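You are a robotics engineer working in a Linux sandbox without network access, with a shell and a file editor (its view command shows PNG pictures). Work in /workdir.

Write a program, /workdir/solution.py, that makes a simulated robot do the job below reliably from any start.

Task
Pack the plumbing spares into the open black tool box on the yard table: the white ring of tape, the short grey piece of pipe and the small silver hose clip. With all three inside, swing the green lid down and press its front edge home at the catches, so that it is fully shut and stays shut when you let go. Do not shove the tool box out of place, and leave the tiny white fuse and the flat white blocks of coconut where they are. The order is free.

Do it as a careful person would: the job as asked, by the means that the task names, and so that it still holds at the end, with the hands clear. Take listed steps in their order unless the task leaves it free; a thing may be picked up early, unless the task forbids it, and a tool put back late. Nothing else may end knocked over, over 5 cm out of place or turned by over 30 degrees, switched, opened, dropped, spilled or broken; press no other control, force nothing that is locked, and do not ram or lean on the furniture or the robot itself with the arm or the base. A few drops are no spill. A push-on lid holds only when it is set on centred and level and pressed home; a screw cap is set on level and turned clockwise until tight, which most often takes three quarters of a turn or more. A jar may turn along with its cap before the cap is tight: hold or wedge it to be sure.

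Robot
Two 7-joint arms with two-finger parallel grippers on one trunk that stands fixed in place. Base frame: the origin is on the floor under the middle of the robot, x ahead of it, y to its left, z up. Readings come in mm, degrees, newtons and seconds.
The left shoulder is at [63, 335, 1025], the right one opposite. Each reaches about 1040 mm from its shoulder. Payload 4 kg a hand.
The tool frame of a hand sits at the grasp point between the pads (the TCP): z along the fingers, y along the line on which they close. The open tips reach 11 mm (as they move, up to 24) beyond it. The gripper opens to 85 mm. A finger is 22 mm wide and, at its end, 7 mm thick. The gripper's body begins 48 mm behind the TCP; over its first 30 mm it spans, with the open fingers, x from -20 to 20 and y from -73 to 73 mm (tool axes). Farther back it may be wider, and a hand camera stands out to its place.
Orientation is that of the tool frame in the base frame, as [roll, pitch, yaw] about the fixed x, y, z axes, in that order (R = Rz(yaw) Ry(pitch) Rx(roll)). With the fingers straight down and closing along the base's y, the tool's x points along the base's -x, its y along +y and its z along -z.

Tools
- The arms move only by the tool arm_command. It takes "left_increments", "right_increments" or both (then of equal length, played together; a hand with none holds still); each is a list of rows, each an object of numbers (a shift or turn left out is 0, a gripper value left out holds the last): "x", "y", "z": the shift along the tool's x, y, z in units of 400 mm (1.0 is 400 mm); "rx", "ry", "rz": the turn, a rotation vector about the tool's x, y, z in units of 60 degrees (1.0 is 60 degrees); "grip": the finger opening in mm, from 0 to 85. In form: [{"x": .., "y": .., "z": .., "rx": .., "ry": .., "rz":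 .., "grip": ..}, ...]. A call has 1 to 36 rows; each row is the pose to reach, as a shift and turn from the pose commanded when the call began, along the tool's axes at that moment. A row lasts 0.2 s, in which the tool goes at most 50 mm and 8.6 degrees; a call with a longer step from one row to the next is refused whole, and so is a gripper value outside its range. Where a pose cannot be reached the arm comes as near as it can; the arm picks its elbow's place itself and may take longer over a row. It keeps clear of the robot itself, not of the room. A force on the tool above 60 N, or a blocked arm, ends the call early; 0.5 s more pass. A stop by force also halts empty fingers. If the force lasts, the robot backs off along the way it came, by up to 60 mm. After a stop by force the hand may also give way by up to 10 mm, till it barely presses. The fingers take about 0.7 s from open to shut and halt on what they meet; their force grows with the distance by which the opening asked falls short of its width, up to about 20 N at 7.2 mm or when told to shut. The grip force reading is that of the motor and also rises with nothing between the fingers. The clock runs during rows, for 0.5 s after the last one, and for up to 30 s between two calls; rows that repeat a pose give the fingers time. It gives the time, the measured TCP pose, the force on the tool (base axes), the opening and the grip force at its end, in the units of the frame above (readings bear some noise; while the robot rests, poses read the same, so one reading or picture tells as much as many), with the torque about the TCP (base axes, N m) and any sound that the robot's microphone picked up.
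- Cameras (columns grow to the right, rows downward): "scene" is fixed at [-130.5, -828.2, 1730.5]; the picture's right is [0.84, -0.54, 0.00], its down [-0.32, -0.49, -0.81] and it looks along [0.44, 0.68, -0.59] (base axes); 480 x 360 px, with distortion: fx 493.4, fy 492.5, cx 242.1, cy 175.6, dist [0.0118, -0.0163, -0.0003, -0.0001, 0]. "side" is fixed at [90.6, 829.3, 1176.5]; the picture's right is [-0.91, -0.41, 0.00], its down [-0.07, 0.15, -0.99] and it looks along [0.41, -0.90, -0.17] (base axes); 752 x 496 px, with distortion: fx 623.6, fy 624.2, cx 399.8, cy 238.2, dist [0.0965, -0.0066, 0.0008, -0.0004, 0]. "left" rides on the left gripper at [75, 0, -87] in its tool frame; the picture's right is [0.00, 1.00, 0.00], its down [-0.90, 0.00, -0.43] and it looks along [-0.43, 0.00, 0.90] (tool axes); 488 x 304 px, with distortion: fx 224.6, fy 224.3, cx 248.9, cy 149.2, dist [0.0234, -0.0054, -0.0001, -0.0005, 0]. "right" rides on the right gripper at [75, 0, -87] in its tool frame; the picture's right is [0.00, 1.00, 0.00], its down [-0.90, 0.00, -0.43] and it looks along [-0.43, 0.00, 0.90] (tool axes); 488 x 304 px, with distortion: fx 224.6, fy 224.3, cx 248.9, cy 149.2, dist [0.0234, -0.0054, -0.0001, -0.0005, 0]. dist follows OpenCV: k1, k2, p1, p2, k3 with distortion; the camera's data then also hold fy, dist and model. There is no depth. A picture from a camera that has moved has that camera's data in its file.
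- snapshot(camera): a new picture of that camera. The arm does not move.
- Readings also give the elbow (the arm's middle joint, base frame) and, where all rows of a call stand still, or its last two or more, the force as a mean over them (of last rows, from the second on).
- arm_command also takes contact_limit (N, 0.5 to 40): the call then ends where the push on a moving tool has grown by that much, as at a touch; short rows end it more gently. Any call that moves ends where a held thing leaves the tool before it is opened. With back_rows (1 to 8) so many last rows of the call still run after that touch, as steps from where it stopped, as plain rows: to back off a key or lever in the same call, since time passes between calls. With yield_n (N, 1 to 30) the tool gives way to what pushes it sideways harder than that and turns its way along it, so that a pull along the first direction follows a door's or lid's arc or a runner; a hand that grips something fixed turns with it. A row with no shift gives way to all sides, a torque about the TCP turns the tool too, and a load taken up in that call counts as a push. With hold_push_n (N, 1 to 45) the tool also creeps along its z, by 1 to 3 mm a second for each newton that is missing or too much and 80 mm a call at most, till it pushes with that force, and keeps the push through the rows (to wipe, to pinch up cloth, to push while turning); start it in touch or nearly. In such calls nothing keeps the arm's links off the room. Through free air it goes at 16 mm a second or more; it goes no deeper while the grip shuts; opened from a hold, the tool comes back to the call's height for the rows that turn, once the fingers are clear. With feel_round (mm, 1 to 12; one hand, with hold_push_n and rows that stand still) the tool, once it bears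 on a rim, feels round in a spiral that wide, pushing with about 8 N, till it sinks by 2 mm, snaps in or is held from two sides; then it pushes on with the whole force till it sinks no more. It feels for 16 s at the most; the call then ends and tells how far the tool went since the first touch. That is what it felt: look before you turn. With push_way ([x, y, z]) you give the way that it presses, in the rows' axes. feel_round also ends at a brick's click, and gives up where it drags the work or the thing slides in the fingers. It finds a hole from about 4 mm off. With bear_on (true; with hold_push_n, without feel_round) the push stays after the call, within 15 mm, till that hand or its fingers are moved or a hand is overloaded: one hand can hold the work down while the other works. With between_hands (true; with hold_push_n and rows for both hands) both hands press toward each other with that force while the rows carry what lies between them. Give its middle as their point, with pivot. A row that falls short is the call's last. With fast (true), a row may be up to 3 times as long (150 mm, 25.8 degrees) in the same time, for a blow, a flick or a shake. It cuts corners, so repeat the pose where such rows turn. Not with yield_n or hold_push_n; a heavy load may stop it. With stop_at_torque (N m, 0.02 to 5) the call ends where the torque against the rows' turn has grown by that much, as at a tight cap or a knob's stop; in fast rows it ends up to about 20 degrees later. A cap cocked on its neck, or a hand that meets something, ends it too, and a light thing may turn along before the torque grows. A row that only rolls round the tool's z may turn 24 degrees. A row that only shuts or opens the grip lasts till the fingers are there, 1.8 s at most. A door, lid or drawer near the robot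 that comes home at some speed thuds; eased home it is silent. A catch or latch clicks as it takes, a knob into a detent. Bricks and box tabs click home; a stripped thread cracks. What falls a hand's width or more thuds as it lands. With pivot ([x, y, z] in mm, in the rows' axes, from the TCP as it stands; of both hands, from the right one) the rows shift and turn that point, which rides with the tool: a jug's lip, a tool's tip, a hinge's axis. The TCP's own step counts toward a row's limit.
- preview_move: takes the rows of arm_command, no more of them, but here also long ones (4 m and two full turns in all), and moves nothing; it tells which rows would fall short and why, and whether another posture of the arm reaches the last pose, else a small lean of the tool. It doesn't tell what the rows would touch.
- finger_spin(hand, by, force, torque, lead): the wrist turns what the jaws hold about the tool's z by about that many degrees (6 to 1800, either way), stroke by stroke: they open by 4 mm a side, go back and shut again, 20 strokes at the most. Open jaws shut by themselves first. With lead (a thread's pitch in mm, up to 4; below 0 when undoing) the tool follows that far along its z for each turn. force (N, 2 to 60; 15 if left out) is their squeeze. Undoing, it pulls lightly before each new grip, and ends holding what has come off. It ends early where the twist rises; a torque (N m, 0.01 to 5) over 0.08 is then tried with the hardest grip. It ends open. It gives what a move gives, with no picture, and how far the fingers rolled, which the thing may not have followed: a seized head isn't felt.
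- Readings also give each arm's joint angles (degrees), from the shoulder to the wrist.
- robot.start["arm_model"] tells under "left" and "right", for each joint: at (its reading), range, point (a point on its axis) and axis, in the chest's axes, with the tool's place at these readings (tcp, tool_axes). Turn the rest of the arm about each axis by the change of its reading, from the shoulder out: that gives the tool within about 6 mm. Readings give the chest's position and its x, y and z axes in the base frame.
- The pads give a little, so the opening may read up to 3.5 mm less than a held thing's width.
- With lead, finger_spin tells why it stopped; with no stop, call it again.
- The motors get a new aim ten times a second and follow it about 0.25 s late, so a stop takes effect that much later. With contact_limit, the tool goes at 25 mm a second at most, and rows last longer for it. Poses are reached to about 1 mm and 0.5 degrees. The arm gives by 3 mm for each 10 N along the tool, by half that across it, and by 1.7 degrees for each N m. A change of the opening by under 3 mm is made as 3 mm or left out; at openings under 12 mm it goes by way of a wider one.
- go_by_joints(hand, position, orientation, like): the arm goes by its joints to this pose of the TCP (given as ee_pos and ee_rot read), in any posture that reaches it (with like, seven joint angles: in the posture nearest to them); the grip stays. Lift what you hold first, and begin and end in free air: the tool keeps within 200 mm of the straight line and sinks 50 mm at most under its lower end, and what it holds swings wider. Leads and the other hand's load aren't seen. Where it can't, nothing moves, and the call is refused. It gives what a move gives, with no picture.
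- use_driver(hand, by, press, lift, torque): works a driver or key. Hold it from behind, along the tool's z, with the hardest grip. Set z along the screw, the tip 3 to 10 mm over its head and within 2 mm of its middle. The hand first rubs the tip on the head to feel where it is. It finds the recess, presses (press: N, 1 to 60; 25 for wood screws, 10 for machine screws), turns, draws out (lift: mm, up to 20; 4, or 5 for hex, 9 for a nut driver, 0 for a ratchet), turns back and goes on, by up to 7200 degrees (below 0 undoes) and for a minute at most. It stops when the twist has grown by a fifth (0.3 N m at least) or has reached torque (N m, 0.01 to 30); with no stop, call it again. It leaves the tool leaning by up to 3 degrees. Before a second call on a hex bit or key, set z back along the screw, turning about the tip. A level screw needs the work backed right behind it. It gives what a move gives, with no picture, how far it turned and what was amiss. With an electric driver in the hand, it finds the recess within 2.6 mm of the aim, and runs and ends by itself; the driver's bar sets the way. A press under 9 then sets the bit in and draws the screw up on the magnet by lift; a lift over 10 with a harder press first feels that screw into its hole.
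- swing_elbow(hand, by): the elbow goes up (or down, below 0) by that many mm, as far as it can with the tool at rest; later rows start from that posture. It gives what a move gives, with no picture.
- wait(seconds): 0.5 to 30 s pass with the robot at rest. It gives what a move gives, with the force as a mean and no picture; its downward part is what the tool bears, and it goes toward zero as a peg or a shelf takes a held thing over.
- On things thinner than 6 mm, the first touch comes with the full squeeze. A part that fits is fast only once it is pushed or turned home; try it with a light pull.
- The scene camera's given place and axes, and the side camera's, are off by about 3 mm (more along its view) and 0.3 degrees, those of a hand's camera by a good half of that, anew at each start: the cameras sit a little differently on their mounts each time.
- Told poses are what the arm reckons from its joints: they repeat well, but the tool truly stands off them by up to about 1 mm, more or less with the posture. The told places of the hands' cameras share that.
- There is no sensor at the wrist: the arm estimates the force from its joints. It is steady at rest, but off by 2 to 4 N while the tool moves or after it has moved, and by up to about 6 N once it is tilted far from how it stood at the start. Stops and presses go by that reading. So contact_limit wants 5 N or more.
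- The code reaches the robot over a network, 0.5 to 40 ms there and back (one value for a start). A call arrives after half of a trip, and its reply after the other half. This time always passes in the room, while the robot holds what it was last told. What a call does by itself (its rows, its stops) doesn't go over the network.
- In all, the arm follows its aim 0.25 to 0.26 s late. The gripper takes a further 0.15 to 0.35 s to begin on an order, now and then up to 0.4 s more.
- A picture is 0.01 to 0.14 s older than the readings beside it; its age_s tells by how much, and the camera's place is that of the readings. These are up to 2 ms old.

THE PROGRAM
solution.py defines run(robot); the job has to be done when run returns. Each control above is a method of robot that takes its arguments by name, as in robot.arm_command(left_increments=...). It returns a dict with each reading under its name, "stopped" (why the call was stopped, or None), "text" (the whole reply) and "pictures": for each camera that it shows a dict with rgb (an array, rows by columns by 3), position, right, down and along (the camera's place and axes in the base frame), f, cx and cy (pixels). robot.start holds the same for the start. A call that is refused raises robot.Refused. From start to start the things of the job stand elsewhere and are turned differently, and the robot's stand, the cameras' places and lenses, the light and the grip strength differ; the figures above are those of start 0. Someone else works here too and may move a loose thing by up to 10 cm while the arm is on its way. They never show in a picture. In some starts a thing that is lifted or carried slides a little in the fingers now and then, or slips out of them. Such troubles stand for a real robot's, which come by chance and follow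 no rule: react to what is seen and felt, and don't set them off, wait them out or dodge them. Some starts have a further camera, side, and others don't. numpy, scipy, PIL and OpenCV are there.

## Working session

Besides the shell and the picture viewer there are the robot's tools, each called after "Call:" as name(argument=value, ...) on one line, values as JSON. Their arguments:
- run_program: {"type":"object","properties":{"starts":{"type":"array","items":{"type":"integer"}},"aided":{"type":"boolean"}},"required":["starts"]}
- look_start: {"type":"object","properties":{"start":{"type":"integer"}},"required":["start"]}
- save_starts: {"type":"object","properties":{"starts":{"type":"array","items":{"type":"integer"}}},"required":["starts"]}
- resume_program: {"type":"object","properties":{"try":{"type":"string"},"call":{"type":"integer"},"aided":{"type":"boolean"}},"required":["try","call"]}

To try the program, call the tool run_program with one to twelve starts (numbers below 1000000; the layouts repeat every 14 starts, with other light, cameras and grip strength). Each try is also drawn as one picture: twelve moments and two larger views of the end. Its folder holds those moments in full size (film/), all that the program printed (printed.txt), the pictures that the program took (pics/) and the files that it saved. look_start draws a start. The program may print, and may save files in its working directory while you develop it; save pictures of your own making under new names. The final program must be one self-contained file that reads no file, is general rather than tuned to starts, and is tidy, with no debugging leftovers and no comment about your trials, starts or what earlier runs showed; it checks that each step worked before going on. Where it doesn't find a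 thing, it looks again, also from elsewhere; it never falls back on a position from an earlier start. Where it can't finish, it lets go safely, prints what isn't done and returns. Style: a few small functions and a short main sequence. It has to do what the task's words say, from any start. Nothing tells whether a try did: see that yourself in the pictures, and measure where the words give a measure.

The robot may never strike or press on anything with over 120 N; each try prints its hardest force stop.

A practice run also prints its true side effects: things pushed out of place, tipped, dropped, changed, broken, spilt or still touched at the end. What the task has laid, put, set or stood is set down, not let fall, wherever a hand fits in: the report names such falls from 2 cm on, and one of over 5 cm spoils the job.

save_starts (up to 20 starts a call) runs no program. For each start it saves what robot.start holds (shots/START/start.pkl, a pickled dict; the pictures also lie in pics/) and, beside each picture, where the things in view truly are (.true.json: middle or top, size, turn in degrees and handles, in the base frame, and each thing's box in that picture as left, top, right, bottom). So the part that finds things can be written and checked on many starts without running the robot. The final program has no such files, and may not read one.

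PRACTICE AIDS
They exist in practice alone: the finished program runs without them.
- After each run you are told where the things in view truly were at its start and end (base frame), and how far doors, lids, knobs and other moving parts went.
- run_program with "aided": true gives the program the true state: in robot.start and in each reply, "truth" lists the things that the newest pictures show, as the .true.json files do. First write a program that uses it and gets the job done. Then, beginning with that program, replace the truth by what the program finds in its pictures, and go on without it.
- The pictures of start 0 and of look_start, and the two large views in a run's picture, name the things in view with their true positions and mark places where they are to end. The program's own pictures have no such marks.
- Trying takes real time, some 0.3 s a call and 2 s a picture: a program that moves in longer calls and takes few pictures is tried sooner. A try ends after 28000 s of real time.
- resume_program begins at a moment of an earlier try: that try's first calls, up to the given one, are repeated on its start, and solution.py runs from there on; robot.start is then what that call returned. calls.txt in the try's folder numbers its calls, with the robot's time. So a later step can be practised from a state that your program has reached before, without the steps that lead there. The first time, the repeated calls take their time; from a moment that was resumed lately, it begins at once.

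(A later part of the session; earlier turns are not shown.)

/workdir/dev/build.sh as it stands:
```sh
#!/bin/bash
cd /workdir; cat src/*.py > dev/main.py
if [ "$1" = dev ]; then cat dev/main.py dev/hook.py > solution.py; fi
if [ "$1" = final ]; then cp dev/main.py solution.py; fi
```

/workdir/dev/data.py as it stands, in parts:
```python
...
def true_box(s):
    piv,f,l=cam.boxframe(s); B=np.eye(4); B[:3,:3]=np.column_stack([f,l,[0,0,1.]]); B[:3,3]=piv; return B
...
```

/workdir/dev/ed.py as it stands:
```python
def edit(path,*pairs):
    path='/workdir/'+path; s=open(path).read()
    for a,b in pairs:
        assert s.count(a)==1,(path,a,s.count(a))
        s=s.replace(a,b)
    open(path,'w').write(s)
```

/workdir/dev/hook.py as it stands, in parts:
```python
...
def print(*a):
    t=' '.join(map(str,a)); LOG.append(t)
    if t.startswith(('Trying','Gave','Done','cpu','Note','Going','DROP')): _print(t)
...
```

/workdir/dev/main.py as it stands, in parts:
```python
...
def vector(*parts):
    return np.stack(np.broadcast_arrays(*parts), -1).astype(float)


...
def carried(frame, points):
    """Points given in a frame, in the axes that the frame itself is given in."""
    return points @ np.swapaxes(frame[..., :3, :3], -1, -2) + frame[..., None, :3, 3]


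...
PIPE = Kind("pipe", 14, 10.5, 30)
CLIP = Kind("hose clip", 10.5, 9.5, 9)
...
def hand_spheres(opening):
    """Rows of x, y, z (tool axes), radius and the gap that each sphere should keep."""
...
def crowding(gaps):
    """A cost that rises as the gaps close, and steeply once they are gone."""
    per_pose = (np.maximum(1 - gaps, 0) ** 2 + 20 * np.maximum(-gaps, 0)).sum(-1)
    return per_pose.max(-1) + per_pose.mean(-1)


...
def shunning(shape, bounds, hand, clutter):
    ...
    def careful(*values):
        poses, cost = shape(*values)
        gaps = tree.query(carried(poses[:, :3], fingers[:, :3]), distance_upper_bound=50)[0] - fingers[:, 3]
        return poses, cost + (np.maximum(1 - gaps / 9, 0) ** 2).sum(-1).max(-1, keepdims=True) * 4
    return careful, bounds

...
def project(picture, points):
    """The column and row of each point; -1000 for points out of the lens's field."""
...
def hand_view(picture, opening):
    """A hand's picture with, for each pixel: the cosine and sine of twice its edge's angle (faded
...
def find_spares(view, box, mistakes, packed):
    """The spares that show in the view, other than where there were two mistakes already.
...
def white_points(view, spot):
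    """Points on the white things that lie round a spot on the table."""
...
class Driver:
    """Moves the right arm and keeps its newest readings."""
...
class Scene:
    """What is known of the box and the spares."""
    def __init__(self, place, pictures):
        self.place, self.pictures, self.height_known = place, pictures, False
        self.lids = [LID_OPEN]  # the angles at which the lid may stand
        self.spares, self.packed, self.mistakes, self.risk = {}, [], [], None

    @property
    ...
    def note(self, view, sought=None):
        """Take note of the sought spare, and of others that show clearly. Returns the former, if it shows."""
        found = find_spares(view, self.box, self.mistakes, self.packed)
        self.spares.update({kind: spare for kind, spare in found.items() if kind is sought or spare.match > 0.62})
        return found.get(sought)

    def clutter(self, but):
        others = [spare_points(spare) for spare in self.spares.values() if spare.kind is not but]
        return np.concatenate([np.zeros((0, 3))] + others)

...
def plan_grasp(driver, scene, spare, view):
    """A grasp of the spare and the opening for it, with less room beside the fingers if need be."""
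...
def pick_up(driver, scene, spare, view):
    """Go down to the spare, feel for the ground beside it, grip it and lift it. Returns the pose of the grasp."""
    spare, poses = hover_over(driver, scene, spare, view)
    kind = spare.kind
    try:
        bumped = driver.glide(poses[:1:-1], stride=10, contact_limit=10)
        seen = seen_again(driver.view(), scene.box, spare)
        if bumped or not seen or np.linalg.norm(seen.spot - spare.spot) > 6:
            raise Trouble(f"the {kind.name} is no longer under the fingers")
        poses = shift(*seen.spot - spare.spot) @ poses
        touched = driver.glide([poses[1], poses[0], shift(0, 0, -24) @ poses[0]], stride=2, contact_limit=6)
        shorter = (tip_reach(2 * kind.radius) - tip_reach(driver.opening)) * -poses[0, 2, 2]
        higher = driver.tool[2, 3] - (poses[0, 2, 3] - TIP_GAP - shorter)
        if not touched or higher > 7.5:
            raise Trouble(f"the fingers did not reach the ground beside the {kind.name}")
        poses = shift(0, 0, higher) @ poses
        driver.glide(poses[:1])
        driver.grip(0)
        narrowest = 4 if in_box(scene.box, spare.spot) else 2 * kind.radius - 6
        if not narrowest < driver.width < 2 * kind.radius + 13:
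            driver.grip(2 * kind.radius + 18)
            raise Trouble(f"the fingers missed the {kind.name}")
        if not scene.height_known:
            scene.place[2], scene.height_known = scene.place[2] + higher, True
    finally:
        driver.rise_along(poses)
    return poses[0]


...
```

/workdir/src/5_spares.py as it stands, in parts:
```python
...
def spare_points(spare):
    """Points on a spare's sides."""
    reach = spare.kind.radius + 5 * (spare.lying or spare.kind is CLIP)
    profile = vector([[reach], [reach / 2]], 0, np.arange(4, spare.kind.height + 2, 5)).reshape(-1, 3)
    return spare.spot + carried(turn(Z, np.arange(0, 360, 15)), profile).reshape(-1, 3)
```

View /workdir/view/m302.png

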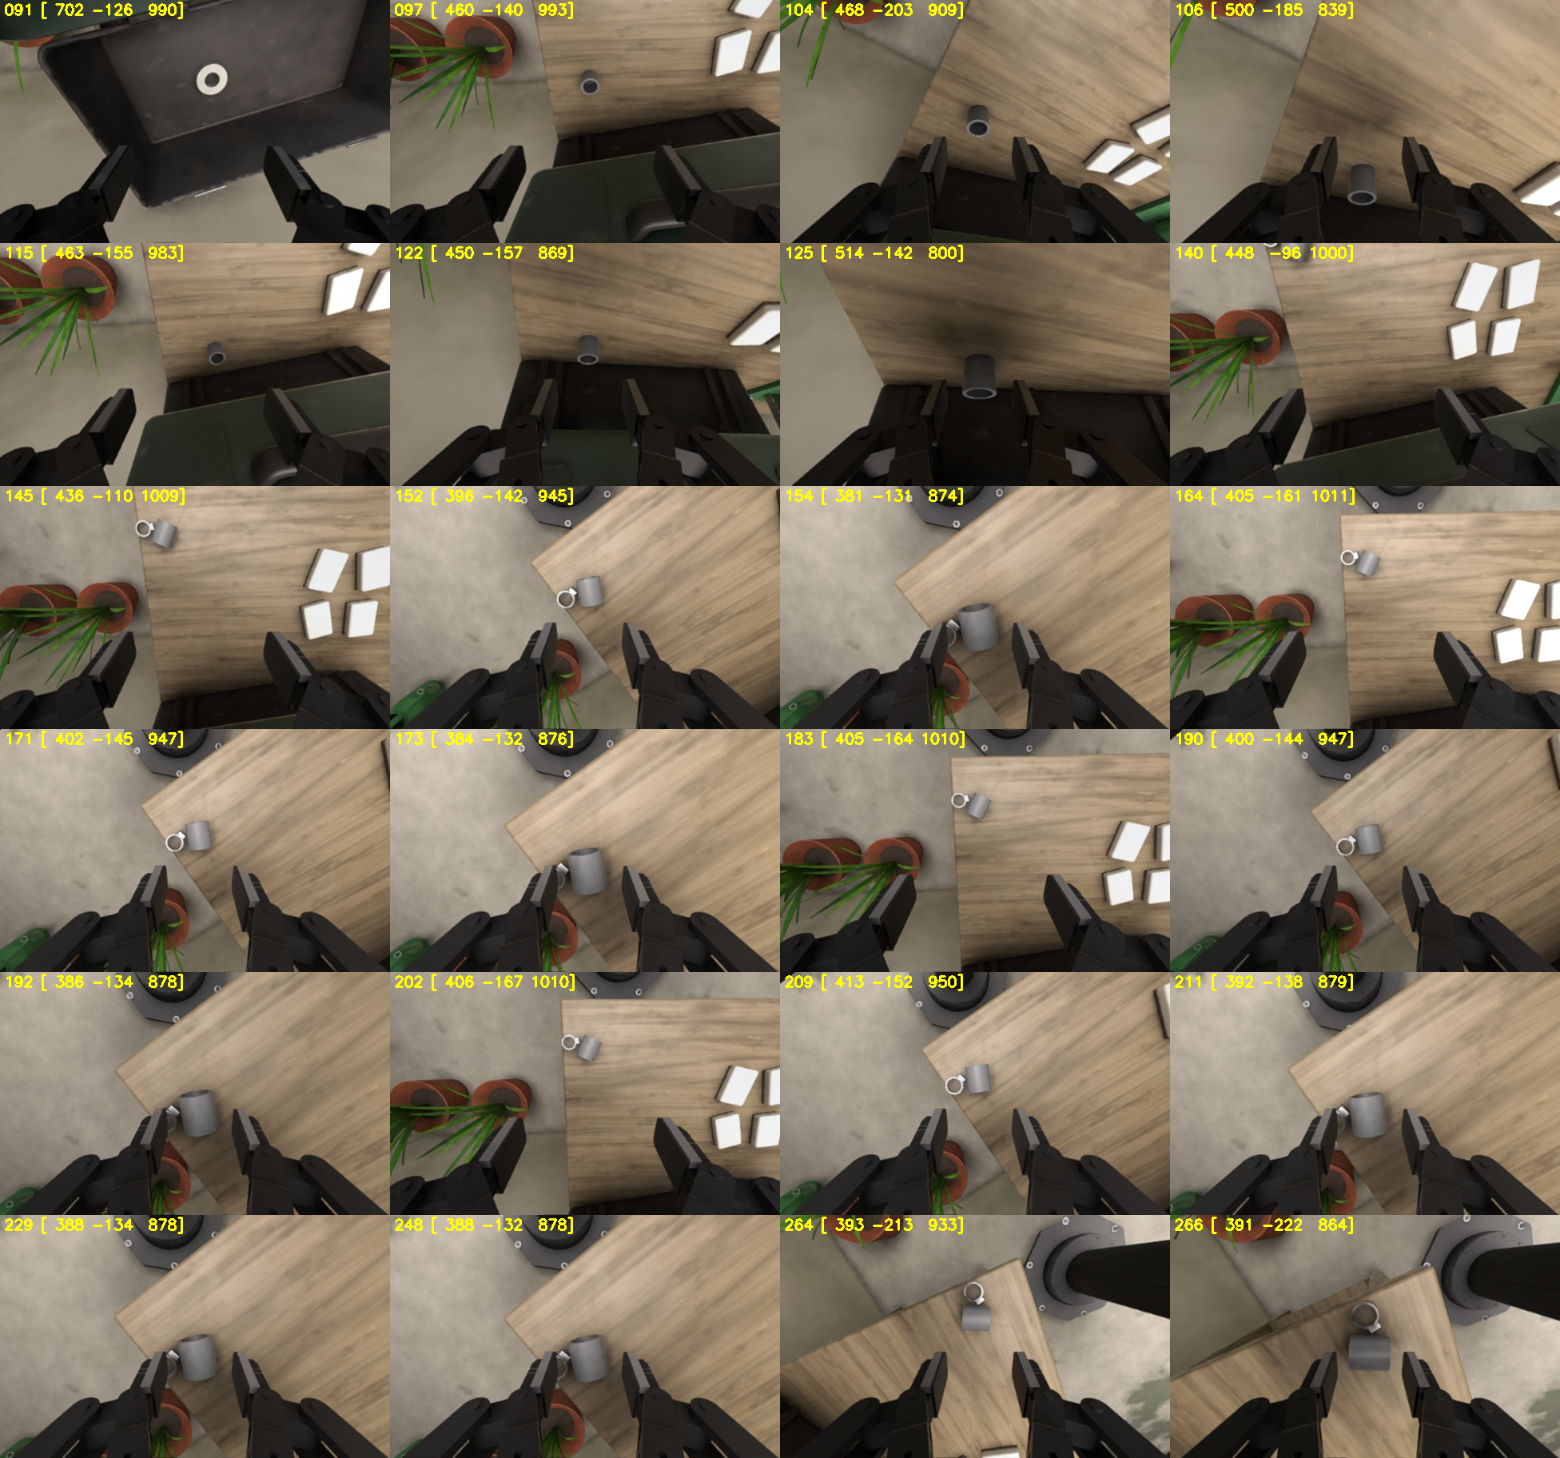

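```bash
cd /workdir/dev; cat t_see.py; cat data.py | head -40; cat > t_302.py <<'E'
import json,cv2,numpy as np
from main import *
from data import true_box
def load(run,n):
    j=json.load(open(f'/workdir/runs/{run}/pics/{n}_right.json')); j['rgb']=cv2.imread(f'/workdir/runs/{run}/pics/{n}_right.png')[...,::-1].copy(); return j
if __name__=='__main__':
    box=true_box(8)
    for n,w in [('013',85),('019',85),('025',85),('145',85),('152',46),('164',85),('171',46),('190',46),('257',85)]:
        v=hand_view(load('030_start302',n),w); f=find_spares(v,box,[],[])
        print(n,[(s.kind.name,s.spot.round(),s.lying,round(s.match,2)) for s in f.values()], len(white_points(v,f[PIPE].spot)) if PIPE in f else None)
E
OMP_NUM_THREADS=1 python t_302.py
```

```text
from t_sp import *
import pickle
part=int(sys.argv[1]); R=[]
for n,x in enumerate(cases(sys.argv[2] if len(sys.argv)>2 else '0[01]*')):
    if n%2!=part: continue
    if x['known']['tool box lid']['now']<100 or 73<x['width']<80: continue
    p=x['pic']
    if x['run']=='016_start49' and x['i']>415: continue
    if p['position'][2]<925: continue
    box=true_box(x['s']%14); v=hand_view(p,x['width']); t0=time.time(); f=find_spares(v,box,[]); dt=time.time()-t0
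    for name,k in KIND.items():
        t=[t for t in x['truth'] if t['name']==name and t['centre'][2]>715]; s=f.get(k); c=ly=None; clear=False
        if t:
            c,ly=ring_centre(t[0]); px=tube_pixels(p,k,ly,c[None],0.)[1]
            clear=np.isfinite(sample(v.field,px)).all() and not hidden(box_blocks(box,105),np.array(p['position']),c+vector([-1,1,0,0],[0,0,-1,1],0)*k.radius).any() and unit(c-p['position'])[2]<-0.6
        at=s.spot if s else c
        if at is None: continue
        u,w=np.clip(project(p,at[None]+5*Z)[0].astype(int),0,(487,303))
        R.append(dict(run=x['run'],i=x['i'],kind=k.name,s=s,c=c,ly=ly,clear=clear,dist=np.linalg.norm(at-p['position']),dt=dt,crop=np.pad(p['rgb'],((40,40),(40,40),(0,0)))[w:w+80,u:u+80,::-1].copy()))
pickle.dump(R,open('/tmp/see%d.pkl'%part,'wb'))
import sys,pickle,glob,os; sys.path.insert(0,'/workdir/dev')
import numpy as np
from scipy.spatial.transform import Rotation
import cam
def true_box(s):
    piv,f,l=cam.boxframe(s); B=np.eye(4); B[:3,:3]=np.column_stack([f,l,[0,0,1.]]); B[:3,3]=piv; return B
def runs(pat='00[678]_*'):
    return sorted(f for f in glob.glob('/workdir/runs/'+pat) if os.path.exists(f+'/log.pkl') and os.path.basename(f)>'006')
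def shots(f):
    """yields dicts: i, cam, pic, tool, width, force, truth(list), known(dict)"""
    L=pickle.load(open(f+'/log.pkl','rb')); last=None; known={}; s=int(f.split('start')[1])
    for i,(n,k,r) in enumerate(L):
        if 'right_ee_pos' in r: last=r
        for t in r.get('truth') or []: known[t['name']]=t
        for c,p in (r.get('pictures') or {}).items():
            T=np.eye(4); T[:3,:3]=Rotation.from_euler('xyz',last['right_ee_rot'],degrees=True).as_matrix(); T[:3,3]=last['right_ee_pos']
            yield dict(i=i,s=s,cam=c,pic=p,tool=T,width=last['right_gripper_width'],force=last['right_grip_force'],truth=r.get('truth') or [],known=dict(known),run=os.path.basename(f))
013 [('pipe', array([ 591., -130.,  720.]), 0, np.float64(0.79))] 0
019 [('pipe', array([ 592., -131.,  720.]), 0, np.float64(0.83)), ('hose clip', array([ 493., -247.,  720.]), 0, np.float64(0.41))] 0
025 [('pipe', array([ 592., -131.,  720.]), 0, np.float64(0.82))] 0
145 [('pipe', array([ 416., -156.,  720.]), 1, np.float64(0.62)), ('hose clip', array([ 408., -191.,  720.]), 0, np.float64(0.78))] 2
152 [('pipe', array([ 418., -157.,  720.]), 1, np.float64(0.78)), ('hose clip', array([ 410., -190.,  720.]), 0, np.float64(0.77))] 4
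164 [('pipe', array([ 417., -156.,  720.]), 1, np.float64(0.63)), ('hose clip', array([ 408., -190.,  720.]), 0, np.float64(0.84))] 0
171 [('pipe', array([ 418., -157.,  720.]), 1, np.float64(0.77)), ('hose clip', array([ 410., -189.,  720.]), 0, np.float64(0.81))] 4
190 [('pipe', array([ 419., -157.,  720.]), 1, np.float64(0.78)), ('hose clip', array([ 410., -190.,  720.]), 0, np.float64(0.78))] 2
257 [('pipe', array([ 417., -156.,  720.]), 1, np.float64(0.62)), ('hose clip', array([ 408., -188.,  720.]), 0, np.float64(0.83))] 4
```

```bash
cd /workdir/dev; cp main.py /tmp/main_before.py; python - <<'E'
from ed import edit
edit('src/3_planning.py',
('''        return poses, cost + (np.maximum(1 - gaps / 9, 0) ** 2).sum(-1).max(-1, keepdims=True) * 4
''','''        return poses, cost + 3 * crowding(gaps / 9)[:, None]
'''))
edit('src/7_job.py',
('''        self.spares, self.packed, self.mistakes, self.risk = {}, [], [], None
''','''        self.spares, self.packed, self.risk = {}, [], None
        self.mistakes, self.snags = [], []  # doubtful sightings that came to nothing; where the fingers got stuck
'''),
('''        return np.concatenate([np.zeros((0, 3))] + others)''','''        return np.concatenate([np.zeros((0, 3))] + others + self.snags)'''),
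('''        if not touched or higher > 7.5:
''','''        if not touched or higher > 7.5:
            hand = hand_spheres(driver.opening)
            scene.snags.append(carried(poses[0], hand[hand[:, 2] > 0, :3]))
'''),
('''        if not scene.height_known:
''','''        scene.snags.clear()
        if not scene.height_known:
'''))
E
bash build.sh none
cat > t_302b.py <<'E'
import sys,pickle,time; sys.path.insert(0,'/tmp')
import importlib; M=importlib.import_module(sys.argv[1]); globals().update({k:v for k,v in vars(M).items() if not k.startswith('__')})
from t_302 import load
from data import true_box
start=pickle.load(open('/workdir/shots/8/start.pkl','rb'))
class R: pass
r=R(); r.start=start; d=Driver(r)
box=true_box(8); mid=carried(box,vector(106,0,0)[None])[0]
sc=Scene(np.r_[mid,np.degrees(np.arctan2(box[1,0],box[0,0]))],[])
for n,w in [('152',46),('164',85),('171',46)]:
    v=hand_view(load('030_start302',n),w); s=sc.note(v,PIPE)
    for i in range(2):
        t=time.time(); st,op=plan_grasp(d,sc,s,v); y=st.poses[0][:3,1]; h=hand_spheres(op); f=h[h[:,2]>0]
        gap=np.linalg.norm(carried(st.poses[0],f[:,:3])[:,:2]-sc.spares[CLIP].spot[:2],axis=1).min()-3.5-10.5
        print(n,'bearing %.0f closing %.0f cost %.1f gap to clip %.1f  %.0fs'%(s.bearing%180,np.degrees(np.arctan2(y[1],y[0]))%180,st.cost,gap,time.time()-t))
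E
(OMP_NUM_THREADS=1 python t_302b.py main_before > /tmp/a.txt 2>&1 &  OMP_NUM_THREADS=1 python t_302b.py main > /tmp/b.txt 2>&1; wait); cat /tmp/a.txt; echo; cat /tmp/b.txt
```

```text
152 bearing 153 closing 53 cost 8.8 gap to clip -4.9  8s
152 bearing 153 closing 53 cost 8.8 gap to clip -4.9  8s
164 bearing 155 closing 55 cost 8.9 gap to clip -4.6  7s
164 bearing 155 closing 54 cost 8.9 gap to clip -4.7  6s
171 bearing 154 closing 53 cost 9.6 gap to clip -5.3  7s
171 bearing 154 closing 53 cost 9.6 gap to clip -5.3  7s

152 bearing 153 closing 53 cost 8.8 gap to clip -4.9  8s
152 bearing 153 closing 53 cost 8.8 gap to clip -4.9  8s
164 bearing 155 closing 55 cost 9.0 gap to clip -4.7  7s
164 bearing 155 closing 54 cost 9.0 gap to clip -4.6  7s
171 bearing 154 closing 53 cost 9.7 gap to clip -5.3  7s
171 bearing 154 closing 53 cost 9.7 gap to clip -5.3  7s
```

```bash
cd /workdir/dev; sed -e '/^for n,w in/,$d' t_302b.py > /tmp/t.py; cat >> /tmp/t.py <<'E'
np.set_printoptions(precision=1,suppress=True,linewidth=200)
v=hand_view(load('030_start302','152'),46); s=sc.note(v,PIPE); st,op=plan_grasp(d,sc,s,v)
print(sc.spares); h=hand_spheres(op); f=h[h[:,2]>-30]; P=carried(st.poses[0],f[:,:3]); print(st.poses[0]); 
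c=sc.clutter(but=PIPE); print(len(c), c.min(0), c.max(0)); print(np.c_[P,KDTree(c).query(P)[0]-f[:,3]])
E
cp /tmp/t.py t_tmp.py; OMP_NUM_THREADS=1 python t_tmp.py main; rm t_tmp.py
```

```text
{Kind(name='pipe', radius=14, bore=10.5, height=30): Spare(kind=Kind(name='pipe', radius=14, bore=10.5, height=30), spot=array([ 418.3, -156.8,  720. ]), bearing=np.float64(153.32102155067665), lying=1, match=np.float64(0.7777750109877126)), Kind(name='hose clip', radius=10.5, bore=9.5, height=9): Spare(kind=Kind(name='hose clip', radius=10.5, bore=9.5, height=9), spot=array([ 409.6, -189.9,  720. ]), bearing=np.int64(96), lying=0, match=np.float64(0.7751998606373746))}
[[  -0.8    0.6   -0.2  418.6]
 [   0.6    0.8    0.2 -157. ]
 [   0.3    0.    -1.   746.8]
 [   0.     0.     0.     1. ]]
96 [ 394.1 -205.4  724. ] [ 425.1 -174.4  729. ]
[[ 436.4 -137.3  727.3   40.1]
 [ 438.7 -139.1  737.4   40.4]
 [ 441.1 -140.9  748.    43.3]
 [ 424.9 -128.6  731.4   44.3]
 [ 427.2 -130.3  741.5   44.8]
 [ 429.6 -132.1  752.1   47.7]
 [ 447.5 -137.6  764.8   49.8]
 [ 438.3 -130.6  768.    52.8]
 [ 404.4 -179.5  727.3    0.8]
 [ 406.6 -181.3  737.4    5. ]
 [ 409.  -183.1  748.    15.5]
 [ 392.9 -170.8  731.4    6.8]
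 [ 395.1 -172.5  741.5   11. ]
 [ 397.5 -174.3  752.1   20. ]
 [ 407.6 -190.1  764.8   25.2]
 [ 398.4 -183.2  768.    28.1]]
```

```bash
cd /workdir/dev; python - <<'E'
from ed import edit
edit('src/3_planning.py',('3 * crowding(gaps / 9)[:, None]','2 * crowding((gaps - 2) / 7)[:, None]'))
edit('src/5_spares.py',
('''    """Points on a spare's sides."""''','''    """Points that fill the room a spare takes up."""'''),
('''vector([[reach], [reach / 2]], 0, np.arange(4, spare.kind.height + 2, 5)).reshape(-1, 3)''',
 '''vector(np.arange(reach, 0, -3)[:, None], 0, np.arange(spare.kind.height, 0, -3)).reshape(-1, 3)'''))
E
bash build.sh none;  OMP_NUM_THREADS=1 python t_302b.py main; cat t_all.py | head -50
```

```text
152 bearing 153 closing 153 cost 10.9 gap to clip 17.5  8s
152 bearing 153 closing 153 cost 10.9 gap to clip 17.5  8s
164 bearing 155 closing 156 cost 10.9 gap to clip 18.7  7s
164 bearing 155 closing 155 cost 11.0 gap to clip 18.3  7s
171 bearing 154 closing 155 cost 11.0 gap to clip 18.1  7s
171 bearing 154 closing 154 cost 10.9 gap to clip 17.9  7s
from t_sp import *
import pickle
# offline chain of all plans for a layout: least link gaps, costs, times
np.set_printoptions(precision=0,suppress=True)
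F={}
for f in runs('01[123]*'): F.setdefault(int(f.split('start')[1])%14,f)
for s in map(int,sys.argv[1:]):
    f=F[s]; L=pickle.load(open(f+'/log.pkl','rb')); start=L[0][2]; arm=Arm(start,'right')
    S=[x for x in shots(f) if x['cam'] in('left','right')]; box=true_box(s)
    near=carried(box,vector([0,206],0,0))[:,0].min(); cs=vector(near-140,carried(box,vector([106],0,0))[0,1],720)
    risk=fall_risk([x['pic'] for x in S[:4]],box,cs)
    blocks=room_blocks(box)+box_blocks(box,105); now=np.array(start['right_joint angles']); out=[]; clutter=np.zeros((0,3)); NL=len(Arm.LINKS)
    def lg(j,B,H): return arm.gaps(j,B,H)[1][...,-NL:].min()*22
    def way(a,nodes):
        nodes=np.r_[a[None],nodes]; return np.concatenate([np.linspace(a,b,10) for a,b in zip(nodes,nodes[1:])])
    for name,kind in KIND.items():
      try:
        t0=time.process_time()
        t=S[3]['known'][name]; c,ly=ring_centre(t); sp=Spare(kind,c,t['yaw'],False,1); op=2*kind.radius+18; hand=hand_spheres(op)
        g=plan_stroke(arm,now,*grasp_shape(sp,box_blocks(box,105)),blocks,hand)
        laden=np.r_[hand,[(0,0,12,kind.radius+6,15)]]
        d=plan_stroke(arm,g.joints[-1],*shunning(*set_down_shape(box,kind,g.poses[0],risk),laden+(0,0,0,8,0),clutter),blocks,hand)
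        clutter=np.r_[clutter,spare_points(Spare(kind,resting(box,d.poses[0][None,:3,3])[0],0,False,1))]
        W=way(g.joints[-1],plan_transit(arm,g.joints[-1],d.joints[-1],blocks,laden,lambda T:risk(T[...,:3,3])+15*((1-T[...,2,:3]@g.poses[0][2,:3])*~in_box(box,T[...,:3,3])).mean(-1)))
        T=arm.forward(W)[0]; now=d.joints[-1]
        out.append('%s c%.1f/%.1f gap %.0f/%.0f/%.0f tilt %.0f dq %.0f %.0fs'%(name[0],g.cost,d.cost,lg(g.joints,blocks,hand),lg(W,blocks,hand),lg(d.joints,blocks,hand),np.degrees(np.arccos(-d.poses[0][2,2])),np.abs(W[-1]-W[0]).max(),time.process_time()-t0))
      except Trouble as e: out.append(name+' FAIL '+str(e))
    try:
        B=room_blocks(box)+box_blocks(box); H=hand_spheres(FORK); w=plan_stroke(arm,now,*swing_shape(box),B,H,0); out.append('swing %.1f gap %.0f'%(w.cost,lg(w.joints,B,H))); now=w.joints[-1]
        B=room_blocks(box)+box_blocks(box,0); H=hand_spheres(0)
        for a in (112,-112): p=plan_stroke(arm,now,*press_shape(box,a),B,H); out.append('%.1f'%p.cost)
    except Trouble as e: out.append('lid FAIL')
    print(s,' | '.join(out),flush=True)
```

```bash
cd /workdir; bash dev/build.sh final; awk 'length>120' solution.py; python -c "import solution"
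```

```text
(no output)
```

Call:
run_program(starts=[307,308,309,310,311,312,313])

```text
start 307: the program ran to its end; ended at 282 s after 145 calls; force stops 0; side effects: none; picture: runs/031_start307/film.png
truly, at the start (base frame, mm): tape roll middle [409.0, -66.0, 726.0], turned 26.0 degrees; tool box middle [670.0, 193.0, 781.0], turned -90.0 degrees; pipe socket middle [505.0, 137.0, 735.0], turned 21.0 degrees; hose clip middle [454.0, 143.0, 724.0], turned -116.0 degrees; tool box lid middle [844.0, 193.0, 937.0], turned to 105.0 degrees (shut 0.0, open 105.0)
truly, at the end (base frame, mm): tape roll middle [664.0, 164.0, 730.0], turned -34.0 degrees; tool box middle [669.0, 193.0, 781.0], turned -90.0 degrees; pipe socket middle [691.0, 108.0, 739.0], turned 26.0 degrees; hose clip middle [666.0, 226.0, 728.0], turned 78.0 degrees; tool box lid middle [668.0, 193.0, 887.0], turned to -0.0 degrees (shut 0.0, open 105.0); grating roller middle [605.0, 500.0, 905.0], turned to 0.0 degrees (shut 0.0, open 360.0); coconut piece middle [480.0, 313.0, 728.0], turned -173.0 degrees; coconut piece middle [480.0, 243.0, 728.0], turned -164.0 degrees; coconut piece middle [400.0, 313.0, 728.0], turned -167.0 degrees; coconut piece middle [400.0, 243.0, 728.0], turned 167.0 degrees; coconut bowl middle [588.0, 500.0, 768.0], turned -180.0 degrees; cartridge fuse middle [370.0, 413.0, 725.0], turned -180.0 degrees; grater switch middle [531.0, 645.0, 806.0], turned to -0.0 degrees (shut 0.0, open 50.0)
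truly, parts that move: tool box lid turns from 0 (shut) to 105 (open) degrees: 105 at the start, -0 to 105 on the way, -0 at the end; grating roller turns from 0 (shut) to 360 (open) degrees: 0 at the start, 0 to 0 on the way, 0 at the end; grater switch turns from 0 (shut) to 50 (open) degrees: -0 at the start, -0 to -0 on the way, -0 at the end
Done: all three spares are in the box, and its lid is latched.

start 308: the program ran to its end; ended at 333 s after 162 calls; force stops 0; side effects: none; picture: runs/031_start308/film.png
truly, at the start (base frame, mm): tape roll middle [324.0, -81.0, 726.0], turned -134.0 degrees; tool box middle [670.0, 20.0, 781.0], turned 91.0 degrees; pipe socket middle [456.0, 35.0, 735.0], turned -138.0 degrees; hose clip middle [459.0, -18.0, 724.0], turned -2.0 degrees; tool box lid middle [496.0, 17.0, 937.0], turned to 105.0 degrees (shut 0.0, open 105.0)
truly, at the end (base frame, mm): tape roll middle [694.0, -35.0, 730.0], turned -180.0 degrees; tool box middle [670.0, 18.0, 781.0], turned 91.0 degrees; pipe socket middle [728.0, -92.0, 739.0], turned -166.0 degrees; hose clip middle [666.0, -90.0, 728.0], turned -80.0 degrees; tool box lid middle [671.0, 18.0, 887.0], turned to -0.0 degrees (shut 0.0, open 105.0); grating roller middle [605.0, 450.0, 905.0], turned to 0.0 degrees (shut 0.0, open 360.0); coconut piece middle [480.0, 100.0, 728.0], turned -164.0 degrees; coconut piece middle [480.0, 170.0, 728.0], turned -173.0 degrees
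truly, parts that move: tool box lid turns from 0 (shut) to 105 (open) degrees: 105 at the start, -0 to 105 on the way, -0 at the end; grating roller turns from 0 (shut) to 360 (open) degrees: 0 at the start, 0 to 0 on the way, 0 at the end
Trying again: the hose clip is no longer under the fingers.
Done: all three spares are in the box, and its lid is latched.

start 309: the program ran to its end; ended at 266 s after 142 calls; force stops 0; side effects: none; picture: runs/031_start309/film.png
truly, at the start (base frame, mm): tape roll middle [461.0, -158.0, 726.0], turned -93.0 degrees; tool box middle [688.0, 30.0, 781.0], turned -90.0 degrees; pipe socket middle [553.0, -78.0, 735.0], turned -21.0 degrees; hose clip middle [389.0, -46.0, 724.0], turned 21.0 degrees; tool box lid middle [862.0, 30.0, 937.0], turned to 105.0 degrees (shut 0.0, open 105.0); coconut piece middle [418.0, 150.0, 728.0], turned -167.0 degrees; coconut piece middle [418.0, 80.0, 728.0], turned 167.0 degrees
truly, at the end (base frame, mm): tape roll middle [717.0, 6.0, 730.0], turned -119.0 degrees; tool box middle [687.0, 29.0, 781.0], turned -90.0 degrees; pipe socket middle [751.0, -63.0, 739.0], turned -25.0 degrees; hose clip middle [672.0, 42.0, 728.0], turned -70.0 degrees; tool box lid middle [686.0, 29.0, 887.0], turned to -0.0 degrees (shut 0.0, open 105.0); grating roller middle [655.0, 400.0, 905.0], turned to 0.0 degrees (shut 0.0, open 360.0); coconut piece middle [498.0, 150.0, 728.0], turned -173.0 degrees; coconut piece middle [498.0, 80.0, 728.0], turned -164.0 degrees; coconut piece middle [418.0, 150.0, 728.0], turned -167.0 degrees; coconut piece middle [418.0, 80.0, 728.0], turned 167.0 degrees; cartridge fuse middle [388.0, 250.0, 725.0], turned 180.0 degrees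; coconut bowl middle [638.0, 400.0, 768.0], turned 180.0 degrees
truly, parts that move: tool box lid turns from 0 (shut) to 105 (open) degrees: 105 at the start, -0 to 105 on the way, -0 at the end; grating roller turns from 0 (shut) to 360 (open) degrees: 0 at the start, 0 to 0 on the way, 0 at the end; grater switch turns from 0 (shut) to 50 (open) degrees: -0 at the start, -0 to -0 on the way, -0 at the end
Done: all three spares are in the box, and its lid is latched.

start 310: the program ran to its end; ended at 1486 s after 942 calls; force stops 0; side effects: none; picture: runs/031_start310/film.png
truly, at the start (base frame, mm): tape roll middle [352.0, -26.0, 726.0], turned -103.0 degrees; tool box middle [658.0, 102.0, 781.0], turned 92.0 degrees; pipe socket middle [487.0, -21.0, 735.0], turned -169.0 degrees; hose clip middle [477.0, 83.0, 724.0], turned 69.0 degrees; tool box lid middle [484.0, 96.0, 937.0], turned to 105.0 degrees (shut 0.0, open 105.0); coconut piece middle [350.0, 209.0, 728.0], turned 167.0 degrees
truly, at the end (base frame, mm): tape roll middle [682.0, 40.0, 730.0], turned -125.0 degrees; tool box middle [658.0, 102.0, 781.0], turned 92.0 degrees; pipe socket middle [669.0, 99.0, 739.0], turned -86.0 degrees; hose clip middle [393.0, 90.0, 731.0], turned -6.0 degrees; tool box lid middle [484.0, 96.0, 937.0], turned to 105.0 degrees (shut 0.0, open 105.0); coconut piece middle [430.0, 209.0, 728.0], turned -164.0 degrees; coconut piece middle [430.0, 279.0, 728.0], turned -173.0 degrees; coconut piece middle [350.0, 209.0, 728.0], turned 167.0 degrees; coconut piece middle [350.0, 279.0, 728.0], turned -167.0 degrees
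truly, parts that move: tool box lid turns from 0 (shut) to 105 (open) degrees: 105 at the start, 105 to 105 on the way, 105 at the end; grater switch turns from 0 (shut) to 50 (open) degrees: -0 at the start, -0 to -0 on the way, -0 at the end
Trying again: the arm was stopped on its way: stopped (right hand): the held thing left the tool; the commanded pose is now the measured one.
Trying again: the hose clip is not where it seemed to be.
Trying again: the hose clip is not where it seemed to be.
Trying again: the hose clip is not where it seemed to be.
Trying again: the hose clip is not where it seemed to be.
Trying again: the hose clip is not where it seemed to be.
Trying again: the hose clip is not where it seemed to be.
Trying again: the hose clip is not where it seemed to be.
Trying again: the hose clip is not where it seemed to be.
Trying again: the hose clip is not where it seemed to be.
Trying again: the hose clip is not where it seemed to be.
Trying again: the hose clip is not where it seemed to be.
Trying again: the hose clip is not where it seemed to be.
Trying again: the hose clip is not where it seemed to be.
Going on, though the hose clip could not be brought into the box.
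Gave up, as not all spares are in the box. Not done: packing the hose clip, shutting the lid.

start 311: the program ran to its end; ended at 345 s after 167 calls; force stops 0; side effects: none; picture: runs/031_start311/film.png
truly, at the start (base frame, mm): tape roll middle [504.0, -54.0, 726.0], turned -162.0 degrees; tool box middle [746.0, 71.0, 781.0], turned 83.0 degrees; pipe socket middle [448.0, 34.0, 735.0], turned 4.0 degrees; hose clip middle [560.0, 72.0, 724.0], turned 129.0 degrees; tool box lid middle [573.0, 91.0, 937.0], turned to 105.0 degrees (shut 0.0, open 105.0)
truly, at the end (base frame, mm): tape roll middle [769.0, -17.0, 730.0], turned -179.0 degrees; tool box middle [746.0, 69.0, 781.0], turned 83.0 degrees; pipe socket middle [757.0, 53.0, 739.0], turned 86.0 degrees; hose clip middle [710.0, 17.0, 728.0], turned -64.0 degrees; tool box lid middle [747.0, 69.0, 887.0], turned to -0.0 degrees (shut 0.0, open 105.0); grating roller middle [605.0, 400.0, 905.0], turned to 0.0 degrees (shut 0.0, open 360.0); coconut bowl middle [588.0, 400.0, 768.0], turned -180.0 degrees
truly, parts that move: tool box lid turns from 0 (shut) to 105 (open) degrees: 105 at the start, -0 to 105 on the way, -0 at the end; grating roller turns from 0 (shut) to 360 (open) degrees: 0 at the start, 0 to 0 on the way, 0 at the end; grater switch turns from 0 (shut) to 50 (open) degrees: -0 at the start, -0 to -0 on the way, -0 at the end
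Trying again: the pipe is no longer under the fingers.
Done: all three spares are in the box, and its lid is latched.

start 312: the program ran to its end; ended at 327 s after 150 calls; force stops 0; side effects: none; picture: runs/031_start312/film.png
truly, at the start (base frame, mm): tape roll middle [351.0, 28.0, 726.0], turned -178.0 degrees; tool box middle [679.0, 131.0, 781.0], turned 113.0 degrees; pipe socket middle [448.0, 96.0, 735.0], turned -19.0 degrees; hose clip middle [463.0, 5.0, 724.0], turned 18.0 degrees; tool box lid middle [519.0, 62.0, 937.0], turned to 105.0 degrees (shut 0.0, open 105.0)
truly, at the end (base frame, mm): tape roll middle [697.0, 72.0, 730.0], turned 146.0 degrees; tool box middle [679.0, 128.0, 781.0], turned 112.0 degrees; pipe socket middle [759.0, 78.0, 739.0], turned -5.0 degrees; hose clip middle [715.0, 27.0, 728.0], turned 119.0 degrees; tool box lid middle [680.0, 128.0, 887.0], turned to -0.0 degrees (shut 0.0, open 105.0); coconut bowl middle [588.0, 500.0, 768.0], turned 180.0 degrees; coconut piece middle [438.0, 250.0, 728.0], turned -173.0 degrees; coconut piece middle [438.0, 180.0, 728.0], turned -164.0 degrees; coconut piece middle [358.0, 250.0, 728.0], turned -167.0 degrees
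truly, parts that move: tool box lid turns from 0 (shut) to 105 (open) degrees: 105 at the start, -0 to 105 on the way, -0 at the end; grating roller turns from 0 (shut) to 360 (open) degrees: 0 at the start, 0 to 0 on the way, 0 at the end; grater switch turns from 0 (shut) to 50 (open) degrees: -0 at the start, -0 to -0 on the way, -0 at the end
Done: all three spares are in the box, and its lid is latched.

start 313: the program ran to its end; ended at 300 s after 155 calls; force stops 0; side effects: none; picture: runs/031_start313/film.png
truly, at the start (base frame, mm): tape roll middle [299.0, -130.0, 726.0], turned -167.0 degrees; tool box middle [647.0, 17.0, 781.0], turned 74.0 degrees; pipe socket middle [427.0, -67.0, 735.0], turned 177.0 degrees; hose clip middle [426.0, 3.0, 724.0], turned 91.0 degrees; tool box lid middle [479.0, 65.0, 937.0], turned to 105.0 degrees (shut 0.0, open 105.0)
truly, at the end (base frame, mm): tape roll middle [671.0, 16.0, 730.0], turned 160.0 degrees; tool box middle [647.0, 16.0, 781.0], turned 74.0 degrees; pipe socket middle [687.0, -50.0, 739.0], turned 165.0 degrees; hose clip middle [688.0, 79.0, 728.0], turned 114.0 degrees; tool box lid middle [648.0, 15.0, 887.0], turned to -0.0 degrees (shut 0.0, open 105.0); grating roller middle [555.0, 450.0, 905.0], turned to 0.0 degrees (shut 0.0, open 360.0)
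truly, parts that move: tool box lid turns from 0 (shut) to 105 (open) degrees: 105 at the start, -0 to 105 on the way, -0 at the end; grating roller turns from 0 (shut) to 360 (open) degrees: 0 at the start, 0 to 0 on the way, 0 at the end
Trying again: the tape is no longer under the fingers.
Done: all three spares are in the box, and its lid is latched.
```

```bash
cd /workdir/runs/031_start310; ls pics | grep png | wc -l; python - <<'E'
import cv2,numpy as np,json,glob,sys
sys.path.insert(0,'/workdir/dev')
from main import project
ims=[];c=np.array([393,90,731.])
for f in sorted(glob.glob('pics/*_right.png'),key=lambda f:int(f[5:-10])):
    n=int(f[5:-10])
    j=json.load(open(f[:-3]+'json')); im=cv2.imread(f)
    u,v=project(j,c[None])[0]
    if n<125 or not(10<u<478 and 10<v<250): continue
    u,v=int(u),int(v); p=np.pad(im,((30,30),(30,30),(0,0)))[v:v+60,u:u+60]; p=cv2.resize(p,(180,180),interpolation=cv2.INTER_CUBIC)
    cv2.putText(p,'%d d%d'%(n,np.linalg.norm(c-j['position'])),(3,14),0,0.45,(0,255,255),1); ims.append(p)
print(len(ims)); ims=(ims+[ims[0]*0]*8)[:min(48,(len(ims)+7)//8*8)]
cv2.imwrite('/workdir/view/m310.png',np.vstack([np.hstack(ims[i:i+8]) for i in range(0,len(ims),8)]))
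E
sed -n '85,135p' calls.txt | awk '{printf "%s:%s:%s ",$1,$2,substr($4,1,4)}'; ls pics | grep png | sort -n | head -30 | tr '\n' ' '
```

```text
175
68
85:178.1:go_b 86:180.2:go_b 87:180.2:snap 88:185.0:arm_ 89:185.0:snap 90:190.2:arm_ 91:190.9:arm_ 92:192.2:arm_ 93:194.3:arm_ 94:199.9:go_b 95:202.4:wait 96:204.7:go_b 97:206.6:go_b 98:208.3:go_b 99:209.9:go_b 100:211.4:arm_ 101:211.4:snap 102:213.2:go_b 103:214.0:go_b 104:214.8:go_b 105:215.6:go_b 106:215.6:snap 107:218.1:go_b 108:219.0:go_b 109:220.1:go_b 110:221.0:go_b 111:221.0:snap 112:222.9:go_b 113:224.0:go_b 114:225.0:go_b 115:226.1:go_b 116:226.1:snap 117:228.3:go_b 118:229.2:go_b 119:230.2:go_b 120:231.3:go_b 121:231.3:snap 122:233.4:go_b 123:234.7:go_b 124:236.0:go_b 125:237.3:go_b 126:237.3:snap 127:239.7:go_b 128:240.6:go_b 129:241.6:go_b 130:242.4:go_b 131:242.4:snap 132:246.9:go_b 133:248.0:go_b 134:249.2:go_b 135:250.2:go_b 000_left.png 000_right.png 000_scene.png 000_side.png 007_right.png 013_right.png 019_right.png 026_right.png 029_right.png 054_right.png 060_right.png 068_right.png 070_right.png 095_right.png 101_right.png 109_right.png 111_right.png 125_right.png 131_right.png 136_right.png 142_right.png 147_right.png 153_right.png 158_right.png 164_right.png 169_right.png 175_right.png 180_right.png 187_right.png 195_right.png 
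```

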